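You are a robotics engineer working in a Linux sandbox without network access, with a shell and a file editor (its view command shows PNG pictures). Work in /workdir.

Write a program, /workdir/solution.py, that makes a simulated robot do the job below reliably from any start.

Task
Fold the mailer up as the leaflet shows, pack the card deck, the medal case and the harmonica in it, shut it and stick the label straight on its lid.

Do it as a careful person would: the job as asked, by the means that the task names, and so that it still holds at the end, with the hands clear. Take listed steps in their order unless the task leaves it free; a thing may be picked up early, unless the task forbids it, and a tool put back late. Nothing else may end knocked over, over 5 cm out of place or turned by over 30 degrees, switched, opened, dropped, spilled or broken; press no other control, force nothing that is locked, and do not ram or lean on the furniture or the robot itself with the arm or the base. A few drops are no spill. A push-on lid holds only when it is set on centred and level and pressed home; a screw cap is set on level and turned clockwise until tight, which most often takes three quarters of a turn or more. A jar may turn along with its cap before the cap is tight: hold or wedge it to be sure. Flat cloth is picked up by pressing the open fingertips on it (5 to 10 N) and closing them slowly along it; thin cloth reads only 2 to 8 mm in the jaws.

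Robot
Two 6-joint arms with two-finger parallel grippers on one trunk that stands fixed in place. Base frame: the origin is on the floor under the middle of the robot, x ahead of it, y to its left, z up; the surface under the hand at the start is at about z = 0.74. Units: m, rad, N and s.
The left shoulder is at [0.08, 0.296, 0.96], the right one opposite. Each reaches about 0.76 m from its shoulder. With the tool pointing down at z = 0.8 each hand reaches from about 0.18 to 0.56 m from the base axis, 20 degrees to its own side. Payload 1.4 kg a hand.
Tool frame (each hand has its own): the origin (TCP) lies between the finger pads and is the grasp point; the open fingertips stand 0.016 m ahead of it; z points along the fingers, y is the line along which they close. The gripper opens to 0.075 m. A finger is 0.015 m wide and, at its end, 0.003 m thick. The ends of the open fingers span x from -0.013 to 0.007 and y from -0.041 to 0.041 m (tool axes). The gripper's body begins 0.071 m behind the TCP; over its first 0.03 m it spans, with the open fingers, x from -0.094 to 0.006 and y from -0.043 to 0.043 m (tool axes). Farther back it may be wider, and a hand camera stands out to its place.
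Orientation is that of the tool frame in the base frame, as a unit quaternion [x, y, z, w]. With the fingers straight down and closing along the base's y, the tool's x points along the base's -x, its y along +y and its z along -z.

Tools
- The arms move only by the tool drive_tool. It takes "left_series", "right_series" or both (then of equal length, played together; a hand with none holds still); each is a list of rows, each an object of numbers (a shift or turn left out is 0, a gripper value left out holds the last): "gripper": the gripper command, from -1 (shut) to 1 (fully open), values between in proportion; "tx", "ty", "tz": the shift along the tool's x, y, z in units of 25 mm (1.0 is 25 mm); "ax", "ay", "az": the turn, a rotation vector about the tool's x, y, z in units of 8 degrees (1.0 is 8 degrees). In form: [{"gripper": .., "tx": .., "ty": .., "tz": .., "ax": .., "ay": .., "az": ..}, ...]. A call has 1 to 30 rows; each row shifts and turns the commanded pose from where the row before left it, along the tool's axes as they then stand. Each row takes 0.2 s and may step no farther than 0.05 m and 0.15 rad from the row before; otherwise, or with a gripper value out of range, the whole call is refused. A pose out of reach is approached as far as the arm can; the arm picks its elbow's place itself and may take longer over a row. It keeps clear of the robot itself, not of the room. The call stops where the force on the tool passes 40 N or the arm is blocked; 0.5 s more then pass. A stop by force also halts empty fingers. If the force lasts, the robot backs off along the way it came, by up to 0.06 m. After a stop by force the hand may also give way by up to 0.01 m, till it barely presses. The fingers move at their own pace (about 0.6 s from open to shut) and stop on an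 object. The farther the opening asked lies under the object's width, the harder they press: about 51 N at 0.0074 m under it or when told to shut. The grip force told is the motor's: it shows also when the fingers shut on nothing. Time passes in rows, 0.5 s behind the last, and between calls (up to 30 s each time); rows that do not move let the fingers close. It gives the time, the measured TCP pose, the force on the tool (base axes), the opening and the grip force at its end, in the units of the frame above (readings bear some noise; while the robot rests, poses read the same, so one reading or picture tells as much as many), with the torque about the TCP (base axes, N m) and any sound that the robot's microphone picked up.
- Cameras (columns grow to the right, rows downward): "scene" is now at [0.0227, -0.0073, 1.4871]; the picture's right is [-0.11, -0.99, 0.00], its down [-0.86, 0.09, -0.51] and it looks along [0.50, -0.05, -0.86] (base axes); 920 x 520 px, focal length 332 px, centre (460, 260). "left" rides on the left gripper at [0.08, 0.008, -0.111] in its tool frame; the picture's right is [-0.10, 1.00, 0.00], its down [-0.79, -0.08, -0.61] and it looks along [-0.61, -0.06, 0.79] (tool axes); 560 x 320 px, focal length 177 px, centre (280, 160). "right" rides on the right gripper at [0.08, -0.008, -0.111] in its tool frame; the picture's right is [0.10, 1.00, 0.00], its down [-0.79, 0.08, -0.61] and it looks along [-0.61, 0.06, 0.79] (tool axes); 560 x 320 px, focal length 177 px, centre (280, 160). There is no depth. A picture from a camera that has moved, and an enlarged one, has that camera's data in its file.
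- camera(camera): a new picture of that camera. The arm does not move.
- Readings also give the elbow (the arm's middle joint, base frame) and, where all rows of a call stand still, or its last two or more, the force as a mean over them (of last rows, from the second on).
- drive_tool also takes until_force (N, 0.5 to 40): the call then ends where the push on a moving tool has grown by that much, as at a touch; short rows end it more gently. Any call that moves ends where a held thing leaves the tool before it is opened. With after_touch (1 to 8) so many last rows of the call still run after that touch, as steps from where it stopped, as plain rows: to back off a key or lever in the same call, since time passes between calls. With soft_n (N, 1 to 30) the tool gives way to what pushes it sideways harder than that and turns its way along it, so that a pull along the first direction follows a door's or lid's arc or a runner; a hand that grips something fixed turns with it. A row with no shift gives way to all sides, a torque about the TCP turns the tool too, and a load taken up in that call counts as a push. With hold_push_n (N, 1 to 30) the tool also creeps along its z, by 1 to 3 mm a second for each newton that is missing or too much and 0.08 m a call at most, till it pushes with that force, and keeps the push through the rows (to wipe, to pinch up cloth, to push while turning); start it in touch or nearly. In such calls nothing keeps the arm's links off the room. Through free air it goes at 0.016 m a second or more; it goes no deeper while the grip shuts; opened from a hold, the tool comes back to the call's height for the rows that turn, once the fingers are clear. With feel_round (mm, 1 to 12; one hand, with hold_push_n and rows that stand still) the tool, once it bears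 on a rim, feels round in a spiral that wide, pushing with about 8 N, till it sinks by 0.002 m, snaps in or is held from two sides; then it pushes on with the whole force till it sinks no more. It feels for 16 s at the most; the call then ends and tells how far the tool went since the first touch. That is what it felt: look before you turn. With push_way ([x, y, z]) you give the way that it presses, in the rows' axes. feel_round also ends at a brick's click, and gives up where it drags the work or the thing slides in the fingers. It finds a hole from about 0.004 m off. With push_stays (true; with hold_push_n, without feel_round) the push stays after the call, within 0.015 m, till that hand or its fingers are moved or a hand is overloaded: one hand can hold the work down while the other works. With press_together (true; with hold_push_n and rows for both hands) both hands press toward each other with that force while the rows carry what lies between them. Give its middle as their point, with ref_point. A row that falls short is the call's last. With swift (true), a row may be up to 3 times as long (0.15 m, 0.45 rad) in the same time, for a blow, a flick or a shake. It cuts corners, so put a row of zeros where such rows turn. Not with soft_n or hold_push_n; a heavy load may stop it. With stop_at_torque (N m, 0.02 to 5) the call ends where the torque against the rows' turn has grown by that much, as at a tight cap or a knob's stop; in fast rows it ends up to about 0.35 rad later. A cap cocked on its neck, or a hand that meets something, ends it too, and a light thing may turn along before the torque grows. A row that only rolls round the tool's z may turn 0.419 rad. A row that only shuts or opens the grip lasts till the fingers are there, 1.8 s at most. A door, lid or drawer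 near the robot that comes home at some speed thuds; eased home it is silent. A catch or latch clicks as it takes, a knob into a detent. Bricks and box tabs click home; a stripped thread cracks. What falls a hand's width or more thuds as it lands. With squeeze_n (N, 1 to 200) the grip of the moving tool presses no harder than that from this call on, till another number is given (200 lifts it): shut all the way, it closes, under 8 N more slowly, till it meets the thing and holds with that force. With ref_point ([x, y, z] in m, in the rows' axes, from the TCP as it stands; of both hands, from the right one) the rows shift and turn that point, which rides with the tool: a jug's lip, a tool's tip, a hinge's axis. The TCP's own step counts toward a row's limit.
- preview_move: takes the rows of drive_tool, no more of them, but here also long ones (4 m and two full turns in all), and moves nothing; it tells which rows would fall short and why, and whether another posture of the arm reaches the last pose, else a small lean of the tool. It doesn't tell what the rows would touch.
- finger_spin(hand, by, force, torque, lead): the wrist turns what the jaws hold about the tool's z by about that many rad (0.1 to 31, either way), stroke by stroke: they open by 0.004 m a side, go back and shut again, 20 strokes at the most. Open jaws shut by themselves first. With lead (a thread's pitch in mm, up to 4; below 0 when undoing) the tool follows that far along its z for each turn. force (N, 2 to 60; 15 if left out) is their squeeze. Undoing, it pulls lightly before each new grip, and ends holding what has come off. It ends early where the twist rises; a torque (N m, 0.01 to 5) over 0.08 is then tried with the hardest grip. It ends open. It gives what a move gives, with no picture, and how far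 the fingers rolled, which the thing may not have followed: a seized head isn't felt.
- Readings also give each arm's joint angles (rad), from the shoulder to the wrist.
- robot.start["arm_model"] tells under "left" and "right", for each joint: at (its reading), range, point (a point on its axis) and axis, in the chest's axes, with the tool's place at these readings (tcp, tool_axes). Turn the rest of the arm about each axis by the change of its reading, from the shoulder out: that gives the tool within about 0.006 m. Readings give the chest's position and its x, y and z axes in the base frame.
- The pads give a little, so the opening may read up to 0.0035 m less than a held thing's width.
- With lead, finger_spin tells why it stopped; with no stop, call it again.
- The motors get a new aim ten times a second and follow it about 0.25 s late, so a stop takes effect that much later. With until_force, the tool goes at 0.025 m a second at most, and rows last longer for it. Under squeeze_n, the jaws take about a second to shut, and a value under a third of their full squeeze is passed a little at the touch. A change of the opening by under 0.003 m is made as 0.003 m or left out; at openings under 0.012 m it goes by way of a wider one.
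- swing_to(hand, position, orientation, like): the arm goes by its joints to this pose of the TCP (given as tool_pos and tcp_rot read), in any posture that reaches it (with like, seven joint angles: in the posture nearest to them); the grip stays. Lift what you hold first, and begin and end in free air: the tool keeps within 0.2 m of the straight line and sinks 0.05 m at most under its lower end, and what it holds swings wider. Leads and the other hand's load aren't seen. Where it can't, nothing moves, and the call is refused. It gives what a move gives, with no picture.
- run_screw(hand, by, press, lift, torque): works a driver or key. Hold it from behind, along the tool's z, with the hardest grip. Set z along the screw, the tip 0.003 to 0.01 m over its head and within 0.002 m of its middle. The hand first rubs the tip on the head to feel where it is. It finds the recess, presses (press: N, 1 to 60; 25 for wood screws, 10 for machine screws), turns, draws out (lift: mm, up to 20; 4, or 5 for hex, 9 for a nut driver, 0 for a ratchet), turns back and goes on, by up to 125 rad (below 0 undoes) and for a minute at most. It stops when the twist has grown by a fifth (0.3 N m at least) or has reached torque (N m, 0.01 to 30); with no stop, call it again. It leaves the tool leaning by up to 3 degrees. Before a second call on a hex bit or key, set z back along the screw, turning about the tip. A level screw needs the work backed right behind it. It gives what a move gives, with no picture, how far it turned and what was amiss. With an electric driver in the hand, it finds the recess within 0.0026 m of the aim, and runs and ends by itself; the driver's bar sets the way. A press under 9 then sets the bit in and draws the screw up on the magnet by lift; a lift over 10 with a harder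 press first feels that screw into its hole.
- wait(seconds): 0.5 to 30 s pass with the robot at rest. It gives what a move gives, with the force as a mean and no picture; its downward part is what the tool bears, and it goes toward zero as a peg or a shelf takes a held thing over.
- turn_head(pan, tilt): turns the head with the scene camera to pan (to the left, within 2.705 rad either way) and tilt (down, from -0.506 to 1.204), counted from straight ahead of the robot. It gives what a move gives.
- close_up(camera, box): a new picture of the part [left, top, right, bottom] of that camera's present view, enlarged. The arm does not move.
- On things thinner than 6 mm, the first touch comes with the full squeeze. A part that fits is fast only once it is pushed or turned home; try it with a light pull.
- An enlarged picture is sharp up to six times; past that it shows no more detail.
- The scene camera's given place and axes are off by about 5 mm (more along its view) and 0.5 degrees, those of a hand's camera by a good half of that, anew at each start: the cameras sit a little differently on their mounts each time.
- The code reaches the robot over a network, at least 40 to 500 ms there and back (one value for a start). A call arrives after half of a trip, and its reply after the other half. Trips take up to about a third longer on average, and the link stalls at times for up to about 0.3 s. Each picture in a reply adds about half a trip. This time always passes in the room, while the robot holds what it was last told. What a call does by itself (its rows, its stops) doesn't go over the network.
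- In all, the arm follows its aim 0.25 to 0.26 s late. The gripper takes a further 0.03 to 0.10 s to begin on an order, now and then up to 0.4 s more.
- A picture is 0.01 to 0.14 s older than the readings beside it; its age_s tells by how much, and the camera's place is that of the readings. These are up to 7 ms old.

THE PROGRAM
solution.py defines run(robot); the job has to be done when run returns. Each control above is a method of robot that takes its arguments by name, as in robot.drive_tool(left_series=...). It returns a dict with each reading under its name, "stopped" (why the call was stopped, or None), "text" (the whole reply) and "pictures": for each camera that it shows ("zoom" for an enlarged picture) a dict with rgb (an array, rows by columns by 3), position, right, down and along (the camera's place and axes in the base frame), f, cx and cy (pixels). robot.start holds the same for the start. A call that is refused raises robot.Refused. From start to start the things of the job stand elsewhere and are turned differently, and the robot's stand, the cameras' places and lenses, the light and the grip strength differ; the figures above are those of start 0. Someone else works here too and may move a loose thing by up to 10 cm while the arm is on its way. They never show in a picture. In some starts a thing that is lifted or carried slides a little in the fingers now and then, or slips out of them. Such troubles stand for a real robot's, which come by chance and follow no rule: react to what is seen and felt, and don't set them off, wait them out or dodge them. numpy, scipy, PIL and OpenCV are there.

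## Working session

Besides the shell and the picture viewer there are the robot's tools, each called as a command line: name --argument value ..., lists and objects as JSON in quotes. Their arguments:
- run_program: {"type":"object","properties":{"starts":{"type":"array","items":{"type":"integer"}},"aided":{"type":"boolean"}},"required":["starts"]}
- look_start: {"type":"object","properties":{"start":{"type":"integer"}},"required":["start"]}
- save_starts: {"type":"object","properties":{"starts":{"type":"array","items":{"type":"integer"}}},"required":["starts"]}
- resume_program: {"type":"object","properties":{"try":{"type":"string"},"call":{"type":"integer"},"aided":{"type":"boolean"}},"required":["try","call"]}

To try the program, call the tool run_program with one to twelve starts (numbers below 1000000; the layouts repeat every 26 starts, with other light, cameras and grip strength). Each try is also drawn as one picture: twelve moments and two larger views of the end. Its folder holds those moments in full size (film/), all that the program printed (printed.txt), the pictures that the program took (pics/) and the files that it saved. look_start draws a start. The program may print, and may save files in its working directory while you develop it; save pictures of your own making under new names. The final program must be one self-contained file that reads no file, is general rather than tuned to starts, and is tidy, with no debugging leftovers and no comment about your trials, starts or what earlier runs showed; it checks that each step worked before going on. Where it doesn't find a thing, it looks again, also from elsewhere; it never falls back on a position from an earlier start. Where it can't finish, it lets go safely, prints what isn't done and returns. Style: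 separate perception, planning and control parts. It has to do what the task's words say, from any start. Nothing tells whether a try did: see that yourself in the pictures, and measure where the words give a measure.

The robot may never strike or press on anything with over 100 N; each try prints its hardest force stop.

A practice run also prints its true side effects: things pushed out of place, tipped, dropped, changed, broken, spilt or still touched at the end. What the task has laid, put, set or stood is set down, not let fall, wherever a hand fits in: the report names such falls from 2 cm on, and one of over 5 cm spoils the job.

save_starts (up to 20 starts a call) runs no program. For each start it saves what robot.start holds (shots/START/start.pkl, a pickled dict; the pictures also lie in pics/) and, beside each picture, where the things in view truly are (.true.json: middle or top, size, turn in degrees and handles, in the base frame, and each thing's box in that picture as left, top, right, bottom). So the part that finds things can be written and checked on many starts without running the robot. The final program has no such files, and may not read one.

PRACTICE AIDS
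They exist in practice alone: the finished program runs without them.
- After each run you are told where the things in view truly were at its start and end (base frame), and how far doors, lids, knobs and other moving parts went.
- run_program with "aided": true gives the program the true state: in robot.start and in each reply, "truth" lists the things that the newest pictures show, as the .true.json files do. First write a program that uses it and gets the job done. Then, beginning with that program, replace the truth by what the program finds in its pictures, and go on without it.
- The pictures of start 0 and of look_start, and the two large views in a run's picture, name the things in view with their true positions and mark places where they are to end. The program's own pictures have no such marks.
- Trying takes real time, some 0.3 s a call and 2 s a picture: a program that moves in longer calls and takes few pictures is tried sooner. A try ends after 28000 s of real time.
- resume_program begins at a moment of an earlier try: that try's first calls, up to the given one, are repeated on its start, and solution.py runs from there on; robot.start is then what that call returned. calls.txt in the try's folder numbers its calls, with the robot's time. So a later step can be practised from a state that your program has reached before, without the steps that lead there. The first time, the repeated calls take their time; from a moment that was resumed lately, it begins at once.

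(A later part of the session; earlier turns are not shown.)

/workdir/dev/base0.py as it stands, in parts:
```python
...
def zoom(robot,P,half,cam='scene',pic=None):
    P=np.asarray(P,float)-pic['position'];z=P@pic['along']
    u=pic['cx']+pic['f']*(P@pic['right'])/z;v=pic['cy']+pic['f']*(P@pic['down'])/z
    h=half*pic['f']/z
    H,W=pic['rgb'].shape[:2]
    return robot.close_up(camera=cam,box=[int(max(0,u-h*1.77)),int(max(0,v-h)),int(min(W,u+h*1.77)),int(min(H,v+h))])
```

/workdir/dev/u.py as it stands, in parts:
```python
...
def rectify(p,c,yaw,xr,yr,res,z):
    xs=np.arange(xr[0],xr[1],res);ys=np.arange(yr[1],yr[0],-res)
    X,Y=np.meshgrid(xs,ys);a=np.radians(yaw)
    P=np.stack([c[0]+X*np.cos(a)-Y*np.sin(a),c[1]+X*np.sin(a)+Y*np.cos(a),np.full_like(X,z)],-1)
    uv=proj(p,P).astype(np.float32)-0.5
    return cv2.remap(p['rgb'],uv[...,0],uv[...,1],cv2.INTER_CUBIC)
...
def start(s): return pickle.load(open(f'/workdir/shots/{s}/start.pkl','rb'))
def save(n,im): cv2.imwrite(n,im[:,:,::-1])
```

run_program --starts '[1]' --aided true

```text
start 1: the program ran to its end; ended at 41 s after 35 calls; force stops 0; side effects: none; picture: runs/004_start1/film.png
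truly, at the start (base frame, m): mailer middle [0.406, -0.023, 0.741], turned -50.0 degrees; card deck middle [0.523, 0.402, 0.748], turned -108.0 degrees; mailer inside top [0.409, -0.02, 0.743], turned -50.0 degrees; medal case middle [0.637, 0.278, 0.748], turned 101.0 degrees; harmonica middle [0.353, -0.29, 0.748], turned -45.0 degrees; label middle [0.459, -0.364, 0.815], turned -73.0 degrees; mailer right front ear middle [0.412, -0.176, 0.741], turned to -0.0 degrees (shut 90.0, open 0.0); mailer front wall middle [0.333, -0.084, 0.741], turned to 0.0 degrees (shut 90.0, open 0.0); mailer right outer wall middle [0.493, -0.127, 0.741], turned to -0.0 degrees (shut 90.0, open 0.0); mailer right wall top middle [0.518, -0.157, 0.741], turned to 0.0 degrees (shut 90.0, open 0.0); label feeder middle [0.495, -0.353, 0.777], turned -73.0 degrees; mailer right inner wall middle [0.543, -0.187, 0.741], turned to 0.0 degrees (shut 90.0, open 0.0); mailer left front ear middle [0.256, 0.01, 0.741], turned to -0.0 degrees (shut 90.0, open 0.0); mailer right back ear middle [0.556, -0.056, 0.741], turned to 0.0 degrees (shut 90.0, open 0.0); mailer back wall middle [0.48, 0.038, 0.741], turned to -0.0 degrees (shut 90.0, open 0.0); mailer left outer wall middle [0.32, 0.081, 0.741], turned to -0.0 degrees (shut 90.0, open 0.0)
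truly, at the end (base frame, m): mailer middle [0.406, -0.023, 0.741], turned -50.0 degrees; card deck middle [0.523, 0.402, 0.748], turned -108.0 degrees; mailer inside top [0.409, -0.02, 0.743], turned -50.0 degrees; medal case middle [0.637, 0.278, 0.748], turned 101.0 degrees; harmonica middle [0.353, -0.29, 0.748], turned -45.0 degrees; label middle [0.459, -0.364, 0.815], turned -73.0 degrees; mailer left front ear middle [0.256, 0.01, 0.741], turned to -0.0 degrees (shut 90.0, open 0.0); mailer left wall top middle [0.294, 0.111, 0.741], turned to 0.0 degrees (shut 90.0, open 0.0); mailer left outer wall middle [0.32, 0.081, 0.741], turned to -0.0 degrees (shut 90.0, open 0.0); mailer left inner wall middle [0.269, 0.142, 0.741], turned to 0.0 degrees (shut 90.0, open 0.0); mailer front wall middle [0.333, -0.084, 0.741], turned to 0.0 degrees (shut 90.0, open 0.0); mailer left back ear middle [0.401, 0.131, 0.741], turned to 0.0 degrees (shut 90.0, open 0.0); mailer back wall middle [0.48, 0.038, 0.741], turned to -0.0 degrees (shut 90.0, open 0.0); mailer left lid wing middle [0.478, 0.186, 0.741], turned to 0.0 degrees (shut 90.0, open 0.0); mailer right front ear middle [0.412, -0.176, 0.741], turned to -0.0 degrees (shut 90.0, open 0.0)
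truly, parts that move: mailer right front ear turns from 90 (shut) to 0 (open) degrees: -0 at the start, -0 to -0 on the way, -0 at the end; mailer front wall turns from 90 (shut) to 0 (open) degrees: 0 at the start, 0 to 0 on the way, 0 at the end; mailer right outer wall turns from 90 (shut) to 0 (open) degrees: -0 at the start, -0 to -0 on the way, -0 at the end; mailer right wall top turns from 90 (shut) to 0 (open) degrees: 0 at the start, 0 to 0 on the way, 0 at the end; mailer right inner wall turns from 90 (shut) to 0 (open) degrees: 0 at the start, 0 to 0 on the way, 0 at the end; mailer left front ear turns from 90 (shut) to 0 (open) degrees: -0 at the start, -0 to -0 on the way, -0 at the end; mailer right back ear turns from 90 (shut) to 0 (open) degrees: 0 at the start, 0 to 0 on the way, 0 at the end; mailer back wall turns from 90 (shut) to 0 (open) degrees: -0 at the start, -0 to -0 on the way, -0 at the end
ves': 'turns', 'axis': [-0.64, 0.77, 0.0], 'pivot': [0.361, -0.061, 0.741], 'now': 0.0, 'shut_open': [90.0, 0.0]}, {'name': 'mailer right front ear', 'centre': [0.412, -0.176, 0.741], 'handles': [[0.428, -0.19, 0.741]], 'moves': 'turns', 'axis': [-0.77, -0.64, 0.0], 'pivot': [0.393, -0.157, 0.741], 'now': -0.0, 'shut_open': [90.0, 0.0]}, {'name': 'mailer left front ear', 'centre': [0.256, 0.01, 0.741], 'handles': [[0.246, 0.028, 0.741]], 'moves': 'turns', 'axis': [0.77, 0.64, 0.0], 'pivot': [0.271, -0.012, 0.741], 'now': -0.0, 'shut_open': [90.0, 0.0]}, {'name': 'mailer right outer wall', 'centre': [0.493, -0.127, 0.741], 'moves': 'turns', 'axis': [-0.77, -0.64, 0.0], 'pivot': [0.469, -0.098, 0.741], 'now': -0.0, 'shut_open': [90.0, 0.0]}, {'name': 'mailer left outer wall', 'centre': [0.32, 0.081, 0.741], 'moves': 'turns', 'axis': [0.77, 0.64, 0.0],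 'pivot': [0.343, 0.053, 0.741], 'now': -0.0, 'shut_open': [90.0, 0.0]}, {'name': 'mailer right wall top', 'centre': [0.518, -0.157, 0.741], 'moves': 'turns', 'axis': [-0.77, -0.64, 0.0], 'pivot': [0.516, -0.154, 0.741], 'now': 0.0, 'shut_open': [90.0, 0.0]}, {'name': 'mailer back wall', 'centre': [0.48, 0.038, 0.741], 'moves': 'turns', 'axis': [0.64, -0.77, 0.0], 'pivot': [0.451, 0.015, 0.741], 'now': -0.0, 'shut_open': [90.0, 0.0]}, {'name': 'mailer left wall top', 'centre': [0.294, 0.111, 0.741], 'moves': 'turns', 'axis': [0.77, 0.64, 0.0], 'pivot': [0.296, 0.109, 0.741], 'now': 0.0, 'shut_open': [90.0, 0.0]}, {'name': 'mailer right back ear', 'centre': [0.556, -0.056, 0.741], 'handles': [[0.566, -0.074, 0.741]], 'moves': 'turns', 'axis': [-0.77, -0.64, 0.0], 'pivot': [0.541, -0.034, 0.741], 'now': 0.0, 'shut_open': [90.0, 0.0]}, {'name': 'mailer right inner wall', 'centre': [0.543, -0.187, 0.741], 'handles': [[0.561, -0.209, 0.741]], 'moves': 'turns', 'axis': [-0.77, -0.64, 0.0], 'pivot': [0.52, -0.16, 0.741], 'now': 0.0, 'shut_open': [90.0, 0.0]}], 'pictures': {}}
refused it found no way there; nothing moved
t=31.5 p=[0.2513 0.05   1.1007] rv=[  -0.2 -126.9  127.3] F=[3.0, 2.1, 0.3] w=0.075 stop=None pics=[] [0.897, -0.335, 0.0, 2.587, -0.679, 0.901, -1.571] 22.7
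t=34.5 p=[0.2487 0.0502 1.0995] rv=[89.8  0.1  0. ] F=[0.8, 0.0, -2.0] w=0.075 stop=None pics=[] [0.668, -0.065, 0.0, 2.388, -0.749, 0.667, 1.569] 25.7
refused it found no way there; nothing moved
t=37.0 p=[0.2502 0.0499 1.0984] rv=[ 87.7 -23.1  23.5] F=[0.6, 0.3, 0.5] w=0.075 stop=None pics=[] [0.675, -0.12, 0.0, 2.344, -0.646, 0.674, 1.047] 28.4
```

```bash
cd /workdir; grep -v "^{'stopped" runs/004_start1/printed.txt | cut -c1-200 | head -42 | grep -v ^left; grep "^{'stopped" runs/004_start1/printed.txt | cut -c1-900; ls runs/004_start1/pics/*.png; python3 -c "
import cv2,numpy as np,glob
f=sorted(glob.glob('runs/004_start1/pics/*zoom.png'))
a=[cv2.imread(x) for x in f]
cv2.imwrite('dev/t.png',np.vstack([np.hstack(a[:2]),np.hstack(a[2:4])]))"
```

```text
t=2.5 p=[ 0.35   -0.1002  0.9003] rv=[0.1 0.1 0.1] F=[-4.5, -3.1, -0.6] w=0.075 stop=None pics=[]
{} 2 t=3.9 p=[ 0.3497 -0.0999  0.9005] rv=[0.2 0.1 0.2] F=[-1.1, -1.1, -0.7] w=0.075 stop=None pics=[] 2.5
{'tx': -1} 2 t=5.3 p=[ 0.3984 -0.0999  0.901 ] rv=[ 0.2  0.1 -0.1] F=[-6.1, -2.5, -1.3] w=0.075 stop=None pics=[] 3.5
{} 2 t=6.6 p=[ 0.3986 -0.0994  0.9011] rv=[ 0.2  0.  -0.1] F=[-2.6, -0.5, -1.2] w=0.075 stop=None pics=[] 4.7
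{'tx': 1} 2 t=8.0 p=[ 0.3507 -0.0999  0.8998] rv=[0.1 0.2 0.1] F=[3.9, 2.9, 1.2] w=0.075 stop=None pics=[] 5.6
{'tz': 1} 2 t=9.4 p=[ 0.3501 -0.1006  0.8515] rv=[0.2 0.  0. ] F=[1.3, 1.1, 1.2] w=0.075 stop=None pics=[] 6.5
{'tz': -1} 2 t=10.8 p=[ 0.3498 -0.1014  0.8972] rv=[0.  0.3 0. ] F=[-3.1, -1.5, -0.9] w=0.075 stop=None pics=[] 7.4
{'ty': 1} 2 t=12.3 p=[ 0.3489 -0.0489  0.9016] rv=[0.3 0.1 0.2] F=[-4.2, -3.9, -1.1] w=0.075 stop=None pics=[] 8.6
{'ty': -1} 2 t=13.7 p=[ 0.351  -0.0988  0.9003] rv=[ 0.1  0.3 -0.2] F=[5.2, 3.1, -0.1] w=0.075 stop=None pics=[] 9.5
{'ty': 0.04} 1 t=14.8 p=[ 0.3508 -0.0979  0.8999] rv=[ 0.1  0.3 -0.1] F=[1.1, 0.8, 0.1] w=0.075 stop=None pics=[] 10.3
{'ty': 0.04} 1 t=16.0 p=[ 0.3506 -0.0977  0.9   ] rv=[0.1 0.3 0. ] F=[0.5, -0.1, 0.5] w=0.075 stop=None pics=[] 11.0
{'ty': 0.04} 1 t=17.3 p=[ 0.3503 -0.0971  0.9   ] rv=[0.1 0.3 0. ] F=[-0.2, 0.1, -0.5] w=0.075 stop=None pics=[] 12.0
{'ty': 0.04} 1 t=18.5 p=[ 0.3498 -0.0967  0.9   ] rv=[0.1 0.3 0.1] F=[-0.2, -0.5, -0.9] w=0.075 stop=None pics=[] 12.8
{'tz': 0.04} 1 t=19.7 p=[ 0.35   -0.0957  0.8999] rv=[0.1 0.2 0.1] F=[-0.1, -0.1, -0.7] w=0.075 stop=None pics=[] 13.5
{'tz': 0.04} 1 t=20.8 p=[ 0.3503 -0.0956  0.8994] rv=[0.2 0.1 0.1] F=[0.3, 0.4, 0.2] w=0.075 stop=None pics=[] 14.2
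{'tz': 0.04} 1 t=21.9 p=[ 0.3508 -0.0954  0.8986] rv=[ 0.2 -0.1  0.1] F=[0.0, 0.6, 1.2] w=0.075 stop=None pics=[] 14.9
{'tz': 0.04} 1 t=23.1 p=[ 0.3507 -0.0955  0.8972] rv=[0.2 0.  0.1] F=[0.0, 0.6, 1.3] w=0.075 stop=None pics=[] 15.9
{'tx': 0.04} 1 t=24.3 p=[ 0.3487 -0.096   0.8958] rv=[0.1 0.3 0.1] F=[-2.3, -2.1, 0.1] w=0.075 stop=None pics=[] 16.7
{'tx': 0.04} 1 t=25.5 p=[ 0.3476 -0.0964  0.8951] rv=[0.  0.3 0.1] F=[1.2, 0.1, 0.0] w=0.075 stop=None pics=[] 17.4
{'tx': 0.04} 1 t=26.7 p=[ 0.3471 -0.0966  0.895 ] rv=[-0.1  0.3 -0.1] F=[-1.2, -1.0, -1.1] w=0.075 stop=None pics=[] 18.1
{'tx': 0.04} 1 t=27.9 p=[ 0.3465 -0.0973  0.8947] rv=[ 0.   0.3 -0.1] F=[4.0, 2.5, 0.5] w=0.075 stop=None pics=[] 18.9
time: 27.9
right_tool_pos: [0.3465, -0.0973, 0.8947]
right_tcp_rot: [0.001, 1.0, 0.0, -0.003]
right_contact_force: [4.0, 2.5, 0.5]
right_wrist_torque: [0.0, 0.0, -0.04]
right_width: 0.075
right_grip_force: 0.0
right_joint angles: [0.548, 0.489, 0.0, 1.557, 1.103, 1.567, 0.55]
right_elbow: [0.1829, -0.2251, 1.1931]
right joints allow a turn about the tool's z of: [1.396, -2.793]
chest position: [-0.0, -0.0001, 0.9601]
chest axes: [[1.0, 0.0, 0.0], [0.0, 1.0, 0.0], [0.0, 0.0, 1.0]]
head pan, tilt: [-0.024, 1.047]
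{'stopped': None, 'text': 'right hand would fall short: row 1 (row 1: joint 4 at its end (1 is at the shoulder); short by 0.372 m and 0.0 rad; no clear posture reaches the last pose from here)', 'right hand would fall short': 'row 1 (row 1: joint 4 at its end (1 is at the shoulder); short by 0.372 m and 0.0 rad; no clear posture reaches the last pose from here)', 'truth': [{'name': 'mailer', 'centre': [0.406, -0.023, 0.741], 'size': [0.196, 0.118, 0.003], 'yaw': -50.0, 'tilt': 0, 'foot_top_z': [0.74, 0.743]}, {'name': 'card deck', 'centre': [0.523, 0.402, 0.748], 'size': [0.088, 0.056, 0.017], 'yaw': -108.0, 'tilt': 0, 'foot_top_z': [0.74, 0.757]}, {'name': 'mailer inside', 'top': [0.409, -0.02, 0.743], 'size': [0.152, 0.091], 'yaw': -50.0}, {'name': 'medal case', 'centre': [0.637, 0.278, 0.748], 'size': [0.08, 0.05, 0.017], 'yaw': 101.0, 'tilt': 0, 'foot_top_z': [0.74, 0.757]}, {'name':
runs/004_start1/pics/000_left.png
runs/004_start1/pics/000_right.png
runs/004_start1/pics/000_scene.png
runs/004_start1/pics/029_scene.png
runs/004_start1/pics/032_zoom.png
runs/004_start1/pics/035_zoom.png
runs/004_start1/pics/038_zoom.png
runs/004_start1/pics/041_zoom.png
runs/004_start1/pics/042_right.png
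```

View /workdir/dev/t.png

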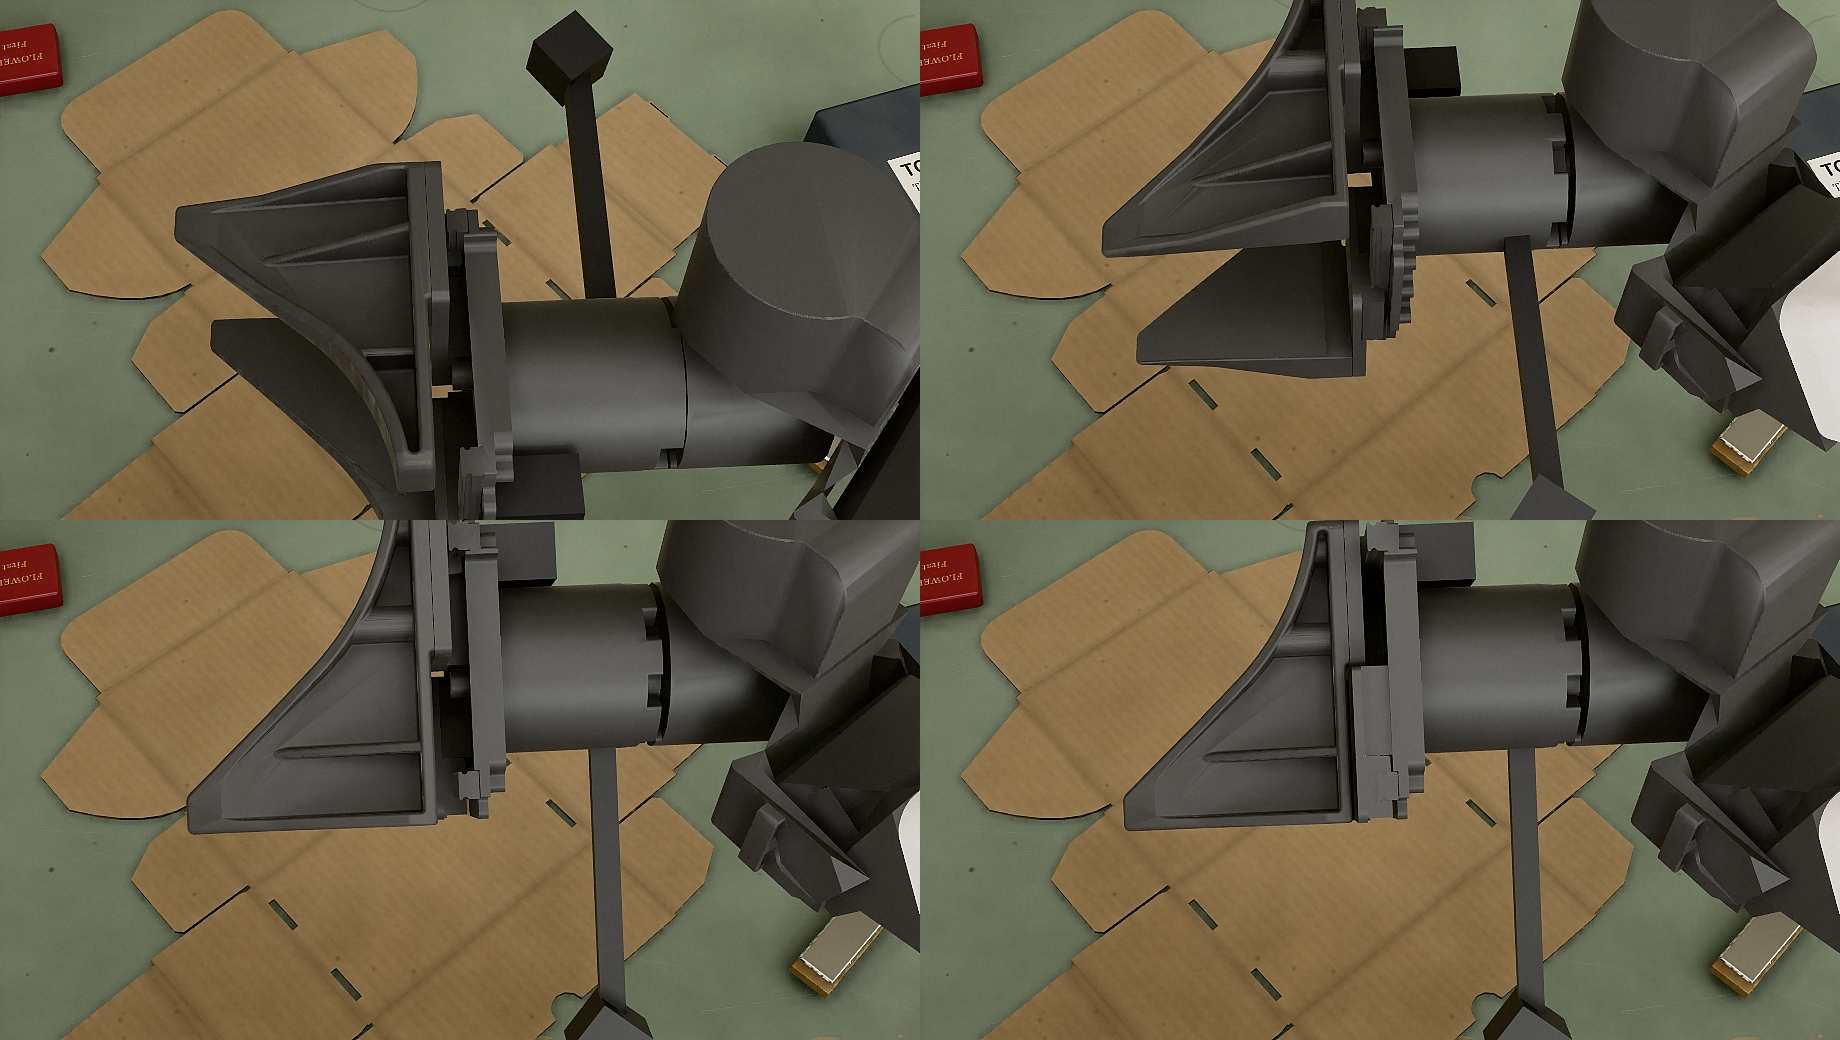

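```bash
cd /workdir; cat > dev/kin.py <<'E'
import numpy as np, pickle, time
from scipy.spatial.transform import Rotation as Rot
def unit(v):
    v=np.asarray(v,float); return v/np.linalg.norm(v)
def rot(axis,ang):
    x,y,z=axis;c,s=np.cos(ang),np.sin(ang);C=1-c
    return np.array([[c+x*x*C,x*y*C-z*s,x*z*C+y*s],[x*y*C+z*s,c+y*y*C,y*z*C-x*s],[x*z*C-y*s,y*z*C+x*s,c+z*z*C]])
def rvec(R): return Rot.from_matrix(R).as_rotvec()
def rmat(v): return Rot.from_rotvec(v).as_matrix()
def ortho(R):
    u,_,v=np.linalg.svd(R); return u@v
J6=[0,1,3,4,5,6]
class Kin:
    def __init__(s,start,hand):
        m=start['arm_model'][hand]
        s.at=np.array(m['at'])[J6]; s.rng=np.array(m['range'])[J6]
        s.pt=np.array(m['point'])[J6]+np.array(start['chest position'])
        s.ax=np.array([unit(a) for a in np.array(m['axis'])[J6]])
        s.p0=np.array(m['tcp'])+np.array(start['chest position']); s.R0=ortho(np.array(m['tool_axes']).T)
    def chain(s,q):
        R=np.eye(3);t=np.zeros(3);P=[];A=[]
        for i in range(6):
            P.append(R@s.pt[i]+t);A.append(R@s.ax[i])
            Ri=rot(s.ax[i],q[i]-s.at[i]); t=t+R@(s.pt[i]-Ri@s.pt[i]); R=R@Ri
        return R@s.p0+t,R@s.R0,np.array(P),np.array(A)
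    def fk(s,q): return s.chain(q)[:2]
    def jac(s,q):
        p,R,P,A=s.chain(q); return np.vstack([np.cross(A,p-P).T,A.T])
    def ik(s,p,R,q=None,n=60):
        q=s.at.copy() if q is None else np.array(q,float)
        for _ in range(n):
            p1,R1,P,A=s.chain(q); e=np.r_[p-p1,0.2*rvec(R@R1.T)]
            if np.linalg.norm(e)<1e-5: break
            J=np.vstack([np.cross(A,p1-P).T,0.2*A.T])
            d=np.linalg.solve(J.T@J+1e-4*np.eye(6),J.T@e); d*=min(1,0.4/np.abs(d).max())
            q=np.clip(q+d,s.rng[:,0],s.rng[:,1])
        return q,np.linalg.norm(e)
DOWN=np.diag([-1.,1,-1])
def tool(yaw=0,tilt=0,toward=0):
    """fingers down, turned by yaw about the vertical, then leaned so that they point `tilt` degrees toward azimuth `toward`"""
    a=np.radians(toward)
    return rot([np.sin(a),-np.cos(a),0],np.radians(tilt))@rot([0,0,1],np.radians(yaw))@DOWN
def pose(r,h): return np.array(r[h+'_tool_pos']), Rot.from_quat(r[h+'_tcp_rot']).as_matrix()
def joints(r,h): return np.array(r[h+'_joint angles'])[J6]
E
cat > dev/ctl0.py <<'E'
LOG=open('log.txt','w')
def log(*a): print(*a,file=LOG,flush=True)
class Bot:
    def __init__(s,robot):
        s.r=robot; s.last=robot.start
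        s.cmd={h:pose(robot.start,h) for h in ('left','right')} if 'left_tool_pos' in robot.start else {}
        s.T={}
    def note(s,r):
        if 'left_tool_pos' in r: s.last=r
        for t in r.get('truth',[]) or []: s.T[t['name']]=t
        return r
    def brief(s,h):
        r=s.last;p,R=pose(r,h);c,Rc=s.cmd[h]
        return f"t={r['time']} {h[0]} p={np.round(p,4)} err={np.round((p-c)*1e3,1)} rerr={np.round(np.degrees(rvec(R@Rc.T)),1)} F={r[h+'_contact_force']} w={r[h+'_width']} g={r[h+'_grip_force']} {r['stopped'] or ''} {r.get('sound','') or ''}"
    def swing(s,h,p,R,**k):
        s.note(s.r.swing_to(hand=h,position=[float(x) for x in p],orientation=[float(x) for x in Rot.from_matrix(R).as_quat()],**k)); s.cmd[h]=(np.array(p,float),R)
    def rows(s,h,way,step=0.03,turn=0.14):
        p,R=s.cmd[h];out=[]
        for w in way:
            p1=np.array(w[0],float) if w[0] is not None else p; R1=w[1] if len(w)>1 and w[1] is not None else R
            g=w[2] if len(w)>2 else None
            v=rvec(R.T@R1); n=max(1,int(np.ceil(max(np.linalg.norm(p1-p)/step,np.linalg.norm(v)/turn)-1e-9)))
            dp=(p1-p)/n;dR=rmat(v/n)
            for i in range(n):
                t=R.T@dp/0.025;a=np.degrees(v/n)/8
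                row=dict(tx=float(t[0]),ty=float(t[1]),tz=float(t[2]),ax=float(a[0]),ay=float(a[1]),az=float(a[2]))
                if g is not None: row['gripper']=float(g)
                p=p+dp;R=R@dR;out.append((row,p,R))
        return out
    def move(s,left=None,right=None,step=0.03,turn=0.14,**k):
        S={h:s.rows(h,w,step,turn) for h,w in (('left',left),('right',right)) if w}
        n=max(len(v) for v in S.values())
        for v in S.values():
            while len(v)<n: v.append(({},v[-1][1],v[-1][2]))
        for i in range(0,n,30):
            r=s.note(s.r.drive_tool(**{h+'_series':[x[0] for x in v[i:i+30]] for h,v in S.items()},**k))
            for h,v in S.items(): s.cmd[h]=v[i:i+30][-1][1:]
            if r['stopped']:
                for h in S: log('STOP',s.brief(h)); s.cmd[h]=pose(r,h)
                break
        return r
    def go(s,h,p=None,R=None,g=None,**k): return s.move(**{h:[(p,R,g)]},**k)
    def pic(s,cam):
        return s.note(s.r.camera(camera=cam))['pictures'][cam]
    def zoom(s,P,half,cam='scene',pic=None):
        pic=pic or s.r.start['pictures']['scene']
        P=np.asarray(P,float)-pic['position'];z=P@pic['along']
        u=pic['cx']+pic['f']*(P@pic['right'])/z;v=pic['cy']+pic['f']*(P@pic['down'])/z
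        h=half*pic['f']/z;H,W=pic['rgb'].shape[:2]
        return s.note(s.r.close_up(camera=cam,box=[int(max(0,u-h*1.77)),int(max(0,v-h)),int(min(W,u+h*1.77)),int(min(H,v+h))]))['pictures']['zoom']
    def angles(s):
        return {t['name'][7:]:t['now'] for t in s.T.values() if 'now' in t and abs(t['now'])>0.5}
E
cat > dev/e1.py <<'E'
def run(robot):
    b=Bot(robot);rng=np.random.default_rng(1);data=[]
    b.swing('left',[0.25,0.55,1.0],DOWN);b.swing('right',[0.25,-0.55,1.0],DOWN)
    sc=b.pic('scene');m=b.T['mailer'];c=np.array(m['centre']);a=np.radians(m['yaw'])
    Rm=rot([0,0,1],a)
    data.append(('scene',b.zoom(c+Rm@[0,0.08,0],0.27),None))
    for o in ([-.13,0,0],[.13,0,0],[0,.2,0],[0,-.04,0]): data.append(('scene',b.zoom(c+Rm@np.array(o),0.13),None))
    for h,sg in (('left',1),('right',-1)):
        K=Kin(robot.start,h);n=0
        while n<14:
            p=c+[rng.uniform(-.1,.1),rng.uniform(-.1,.1),rng.uniform(.06,.16)]
            R=tool(rng.uniform(-150,150),rng.uniform(0,45),rng.uniform(-180,180))
            q,e=K.ik(p,R)
            if e>1e-3 or np.min(np.minimum(q-K.rng[:,0],K.rng[:,1]-q))<0.1 or (p+R@[.08,0,-.111])[2]<0.88: continue
            try: b.swing(h,p+[0,0,0.05],R)
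            except robot.Refused as e: log(e); continue
            b.go(h,p); n+=1
            data.append((h,b.pic(h),{k:v for k,v in b.last.items() if k not in('pictures','truth')}));log(b.brief(h))
        b.go(h,p+[0,0,0.08])
        b.swing(h,[0.4,sg*0.1,0.85],DOWN)
        b.go(h,[0.4,sg*0.1,0.775],g=-1)
        for z in list(np.arange(0.766,0.735,-0.003))+[0.745,0.755,0.77]:
            b.go(h,[0.4,sg*0.1,z]);log(round(z,3),b.brief(h))
        data.append((h,b.pic(h),{k:v for k,v in b.last.items() if k not in('pictures','truth')}))
        b.go(h,[0.4,sg*0.1,0.9],g=1)
        b.swing(h,[0.25,sg*0.55,1.0],DOWN)
    pickle.dump((data,m,{k:v for k,v in robot.start.items() if k!='pictures'}),open('data.pkl','wb'))
E
cat dev/kin.py dev/ctl0.py dev/e1.py > solution.py; cd dev; python3 - <<'E'
from u import *
from kin import *
for s in (0,1,2,3):
  st=start(s)
  for h in ('left','right'):
    K=Kin(st,h);p,R=K.fk(joints(st,h));p1,R1=pose(st,h);print(np.round(p-p1,4),np.round(rvec(R@R1.T),4),np.round(K.fk(np.array([0,.5,1.5,1,1.5,0]))[0],4))
  print([(c,p['f']) for c,p in st['pictures'].items()])
E
```

```text
[ 0.0001  0.     -0.0006] [-0.0003  0.0001  0.    ] [0.4445 0.2883 0.9004]
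[0.0001 0.0002 0.    ] [-0.0007 -0.001  -0.0021] [ 0.4446 -0.2882  0.9004]
[('scene', 331.6), ('right', 177.2), ('left', 177.2)]
[-0.0001 -0.0002  0.0001] [-0.0001 -0.0011 -0.    ] [0.4446 0.2881 0.9007]
[-0.0004 -0.0002 -0.0003] [-0.0008  0.0017  0.    ] [ 0.4446 -0.2883  0.9007]
[('scene', 393.8), ('right', 177.2), ('left', 177.2)]
[-0.0002 -0.      0.    ] [ 0.0011  0.0015 -0.    ] [0.4443 0.2882 0.9006]
[-0.0001 -0.0001  0.0003] [ 0.0008 -0.0012 -0.0002] [ 0.4444 -0.2883  0.9007]
[('scene', 412.4), ('right', 177.2), ('left', 177.2)]
[-0.0001  0.      0.0002] [ 0.0014  0.0001 -0.    ] [0.4445 0.2881 0.9007]
[-0.0001 -0.0001 -0.0001] [-0.0003  0.001   0.0001] [ 0.4445 -0.2883  0.9006]
[('scene', 318.8), ('right', 177.2), ('left', 177.2)]
```

run_program --starts '[12]' --aided true

```text
start 12: the program ran to its end; ended at 130 s after 133 calls; force stops 0; side effects: none; picture: runs/005_start12/film.png
truly, at the start (base frame, m): mailer middle [0.41, 0.033, 0.741], turned -87.0 degrees; card deck middle [0.47, 0.441, 0.748], turned -139.0 degrees; mailer inside top [0.414, 0.033, 0.743], turned -87.0 degrees; medal case middle [0.597, 0.334, 0.748], turned -174.0 degrees; harmonica middle [0.296, -0.266, 0.748], turned -151.0 degrees; label middle [0.524, -0.319, 0.815], turned -88.0 degrees; mailer left front ear middle [0.31, 0.15, 0.741], turned to -0.0 degrees (shut 90.0, open 0.0); mailer left wall top middle [0.402, 0.208, 0.741], turned to 0.0 degrees (shut 90.0, open 0.0); mailer left inner wall middle [0.4, 0.247, 0.741], turned to 0.0 degrees (shut 90.0, open 0.0); mailer left outer wall middle [0.403, 0.168, 0.741], turned to -0.0 degrees (shut 90.0, open 0.0); mailer right front ear middle [0.321, -0.093, 0.741], turned to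 -0.0 degrees (shut 90.0, open 0.0); mailer front wall middle [0.315, 0.029, 0.741], turned to -0.0 degrees (shut 90.0, open 0.0); mailer left back ear middle [0.498, 0.159, 0.741], turned to 0.0 degrees (shut 90.0, open 0.0); mailer right outer wall middle [0.416, -0.102, 0.741], turned to -0.0 degrees (shut 90.0, open 0.0); mailer right wall top middle [0.418, -0.142, 0.741], turned to 0.0 degrees (shut 90.0, open 0.0); mailer back wall middle [0.505, 0.037, 0.741], turned to -0.0 degrees (shut 90.0, open 0.0)
truly, at the end (base frame, m): mailer middle [0.41, 0.033, 0.742], turned -87.0 degrees; card deck middle [0.47, 0.441, 0.748], turned -139.0 degrees; mailer inside top [0.414, 0.033, 0.743], turned -87.0 degrees; medal case middle [0.597, 0.334, 0.748], turned -174.0 degrees; harmonica middle [0.296, -0.266, 0.748], turned -151.0 degrees; label middle [0.524, -0.319, 0.815], turned -88.0 degrees; mailer left inner wall middle [0.4, 0.247, 0.741], turned to 0.0 degrees (shut 90.0, open 0.0)
truly, parts that move: mailer left front ear turns from 90 (shut) to 0 (open) degrees: -0 at the start, -0 to -0 on the way, -0 at the end; mailer left wall top turns from 90 (shut) to 0 (open) degrees: 0 at the start, 0 to 0 on the way, -0 at the end; mailer left inner wall turns from 90 (shut) to 0 (open) degrees: 0 at the start, 0 to 0 on the way, 0 at the end; mailer left outer wall turns from 90 (shut) to 0 (open) degrees: -0 at the start, -0 to -0 on the way, -0 at the end; mailer right front ear turns from 90 (shut) to 0 (open) degrees: -0 at the start, -0 to -0 on the way, 0 at the end; mailer front wall turns from 90 (shut) to 0 (open) degrees: -0 at the start, -0 to -0 on the way, 0 at the end; mailer left back ear turns from 90 (shut) to 0 (open) degrees: 0 at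 the start, 0 to 0 on the way, 0 at the end; mailer right outer wall turns from 90 (shut) to 0 (open) degrees: -0 at the start, -0 to -0 on the way, -0 at the end
```

```bash
cd /workdir; ls runs/005_start12; grep '^0\.' runs/005_start12/log.txt | cut -c1-170; cd dev; python3 - <<'E'
from u import *
data,m,st=pickle.load(open('../runs/005_start12/data.pkl','rb'))
p=data[0][1]
im=rectify(p,m['centre'],m['yaw'],(-0.27,0.27),(-0.15,0.33),0.0004,0.743).copy()
for x in np.arange(-0.25,0.26,0.05):
    cv2.line(im,(int((x+.27)/.0004),0),(int((x+.27)/.0004),10),(255,255,0),1);cv2.putText(im,f'{x:.2f}',(int((x+.27)/.0004)-15,24),0,.4,(255,255,0),1)
save('t.png',np.clip(im*1.4,0,255).astype(np.uint8))
E
```

```text
calls.txt
data.pkl
film
film.png
log.txt
pics
printed.txt
solution.py
0.766 t=52.1 l p=[0.4023 0.099  0.7683] err=[ 2.3 -1.   2.3] rerr=[ 0.  -0.2  0. ] F=[-0.8, 0.4, 0.8] w=0.0 g=36.8  
0.763 t=53.0 l p=[0.4012 0.0988 0.7657] err=[ 1.2 -1.2  2.7] rerr=[ 0.  -0.2 -0.1] F=[-3.2, 1.9, 1.9] w=0.0 g=36.3  
0.76 t=53.9 l p=[0.402  0.099  0.7631] err=[ 2.  -1.   3.1] rerr=[ 0.  -0.3  0. ] F=[-0.2, -0.1, 1.4] w=0.0 g=36.3  
0.757 t=54.8 l p=[0.4018 0.0993 0.76  ] err=[ 1.8 -0.7  3. ] rerr=[ 0.  -0.3  0. ] F=[-0.6, 1.2, 1.2] w=0.0 g=36.5  
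0.754 t=55.7 l p=[0.4017 0.0989 0.7598] err=[ 1.7 -1.1  5.8] rerr=[ 0.  -0.3  0. ] F=[0.7, 0.9, 2.8] w=0.0 g=36.6  
0.751 t=56.6 l p=[0.4018 0.0991 0.7597] err=[ 1.8 -0.9  8.7] rerr=[ 0.  -0.3  0. ] F=[1.0, 0.6, 5.0] w=0.0 g=36.4  
0.748 t=57.5 l p=[0.4019 0.0993 0.7595] err=[ 1.9 -0.7 11.5] rerr=[ 0.  -0.3  0. ] F=[-0.9, 0.8, 5.1] w=0.0 g=36.4  
0.745 t=58.4 l p=[0.402  0.0995 0.7595] err=[ 2.  -0.5 14.5] rerr=[ 0.  -0.3  0. ] F=[-0.2, -0.2, 6.5] w=0.0 g=36.4  
0.742 t=59.3 l p=[0.4016 0.0991 0.7592] err=[ 1.6 -0.9 17.2] rerr=[ 0.  -0.3  0. ] F=[-2.0, 1.0, 7.3] w=0.0 g=36.7  
0.739 t=60.2 l p=[0.4017 0.0993 0.7591] err=[ 1.7 -0.7 20.1] rerr=[ 0.  -0.3  0. ] F=[-0.6, 1.5, 8.7] w=0.0 g=36.5  
0.736 t=61.1 l p=[0.4017 0.0993 0.759 ] err=[ 1.7 -0.7 23. ] rerr=[ 0.  -0.3  0. ] F=[-1.1, 1.6, 9.8] w=0.0 g=36.5  
0.745 t=62.0 l p=[0.4018 0.0995 0.7595] err=[ 1.8 -0.5 14.5] rerr=[ 0.  -0.3  0. ] F=[0.7, 0.4, 6.2] w=0.0 g=36.1  
0.755 t=62.9 l p=[0.4018 0.0992 0.76  ] err=[ 1.8 -0.8  5. ] rerr=[ 0.  -0.3  0. ] F=[1.9, -1.3, 2.2] w=0.0 g=35.9  
0.77 t=63.8 l p=[0.3979 0.1012 0.7669] err=[-2.1  1.2 -3.1] rerr=[0.3 0.5 0. ] F=[4.0, -1.8, -1.8] w=0.0 g=36.6  
0.766 t=113.9 r p=[ 0.4013 -0.0993  0.7694] err=[1.3 0.7 3.4] rerr=[ 0.  -0.2  0.1] F=[-1.5, -1.7, 1.5] w=0.0 g=39.3  
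0.763 t=114.8 r p=[ 0.4008 -0.0986  0.7659] err=[0.8 1.4 2.9] rerr=[ 0.  -0.2  0.3] F=[0.7, 0.0, 1.8] w=0.0 g=39.4  
0.76 t=115.6 r p=[ 0.4012 -0.0993  0.7632] err=[1.2 0.7 3.2] rerr=[ 0.1 -0.3  0.2] F=[2.8, 1.5, -0.8] w=0.0 g=39.0  
0.757 t=116.6 r p=[ 0.4014 -0.0994  0.7602] err=[1.4 0.6 3.2] rerr=[ 0.1 -0.3  0.2] F=[0.1, -0.3, 2.3] w=0.0 g=39.4  
0.754 t=117.5 r p=[ 0.4014 -0.0993  0.7601] err=[1.4 0.7 6.1] rerr=[ 0.1 -0.3  0.2] F=[-1.0, -0.8, 2.3] w=0.0 g=39.2  
0.751 t=118.4 r p=[ 0.4015 -0.0995  0.76  ] err=[1.5 0.5 9. ] rerr=[ 0.1 -0.3  0.2] F=[-0.9, -1.4, 4.2] w=0.0 g=39.6  
0.748 t=119.3 r p=[ 0.4015 -0.0995  0.7598] err=[ 1.5  0.5 11.8] rerr=[ 0.1 -0.3  0.2] F=[-3.3, -1.8, 5.4] w=0.0 g=39.2  
0.745 t=120.2 r p=[ 0.4015 -0.0993  0.7598] err=[ 1.5  0.7 14.8] rerr=[ 0.  -0.2  0.2] F=[-1.7, -1.4, 6.5] w=0.0 g=39.7  
0.742 t=121.1 r p=[ 0.4012 -0.0992  0.7596] err=[ 1.2  0.8 17.6] rerr=[ 0.  -0.2  0.2] F=[-2.9, -2.3, 8.6] w=0.0 g=39.0  
0.739 t=122.0 r p=[ 0.4015 -0.0997  0.7596] err=[ 1.5  0.3 20.6] rerr=[ 0.  -0.2  0.2] F=[-2.0, -1.7, 9.9] w=0.0 g=39.3  
0.736 t=122.9 r p=[ 0.4014 -0.0994  0.7595] err=[ 1.4  0.6 23.5] rerr=[ 0.  -0.1  0.2] F=[-2.1, -0.6, 10.2] w=0.0 g=38.9  
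0.745 t=123.8 r p=[ 0.4015 -0.0994  0.7601] err=[ 1.5  0.6 15.1] rerr=[ 0.  -0.1  0.3] F=[-0.6, -0.4, 5.7] w=0.0 g=39.2  
0.755 t=124.7 r p=[ 0.4016 -0.0999  0.7605] err=[1.6 0.1 5.5] rerr=[ 0.  -0.1  0.2] F=[3.3, 2.1, 2.5] w=0.0 g=39.2  
0.77 t=125.6 r p=[ 0.3977 -0.1004  0.7657] err=[-2.3 -0.4 -4.3] rerr=[-0.3  0.6  0.3] F=[3.6, 1.9, -2.3] w=0.0 g=39.2  
```

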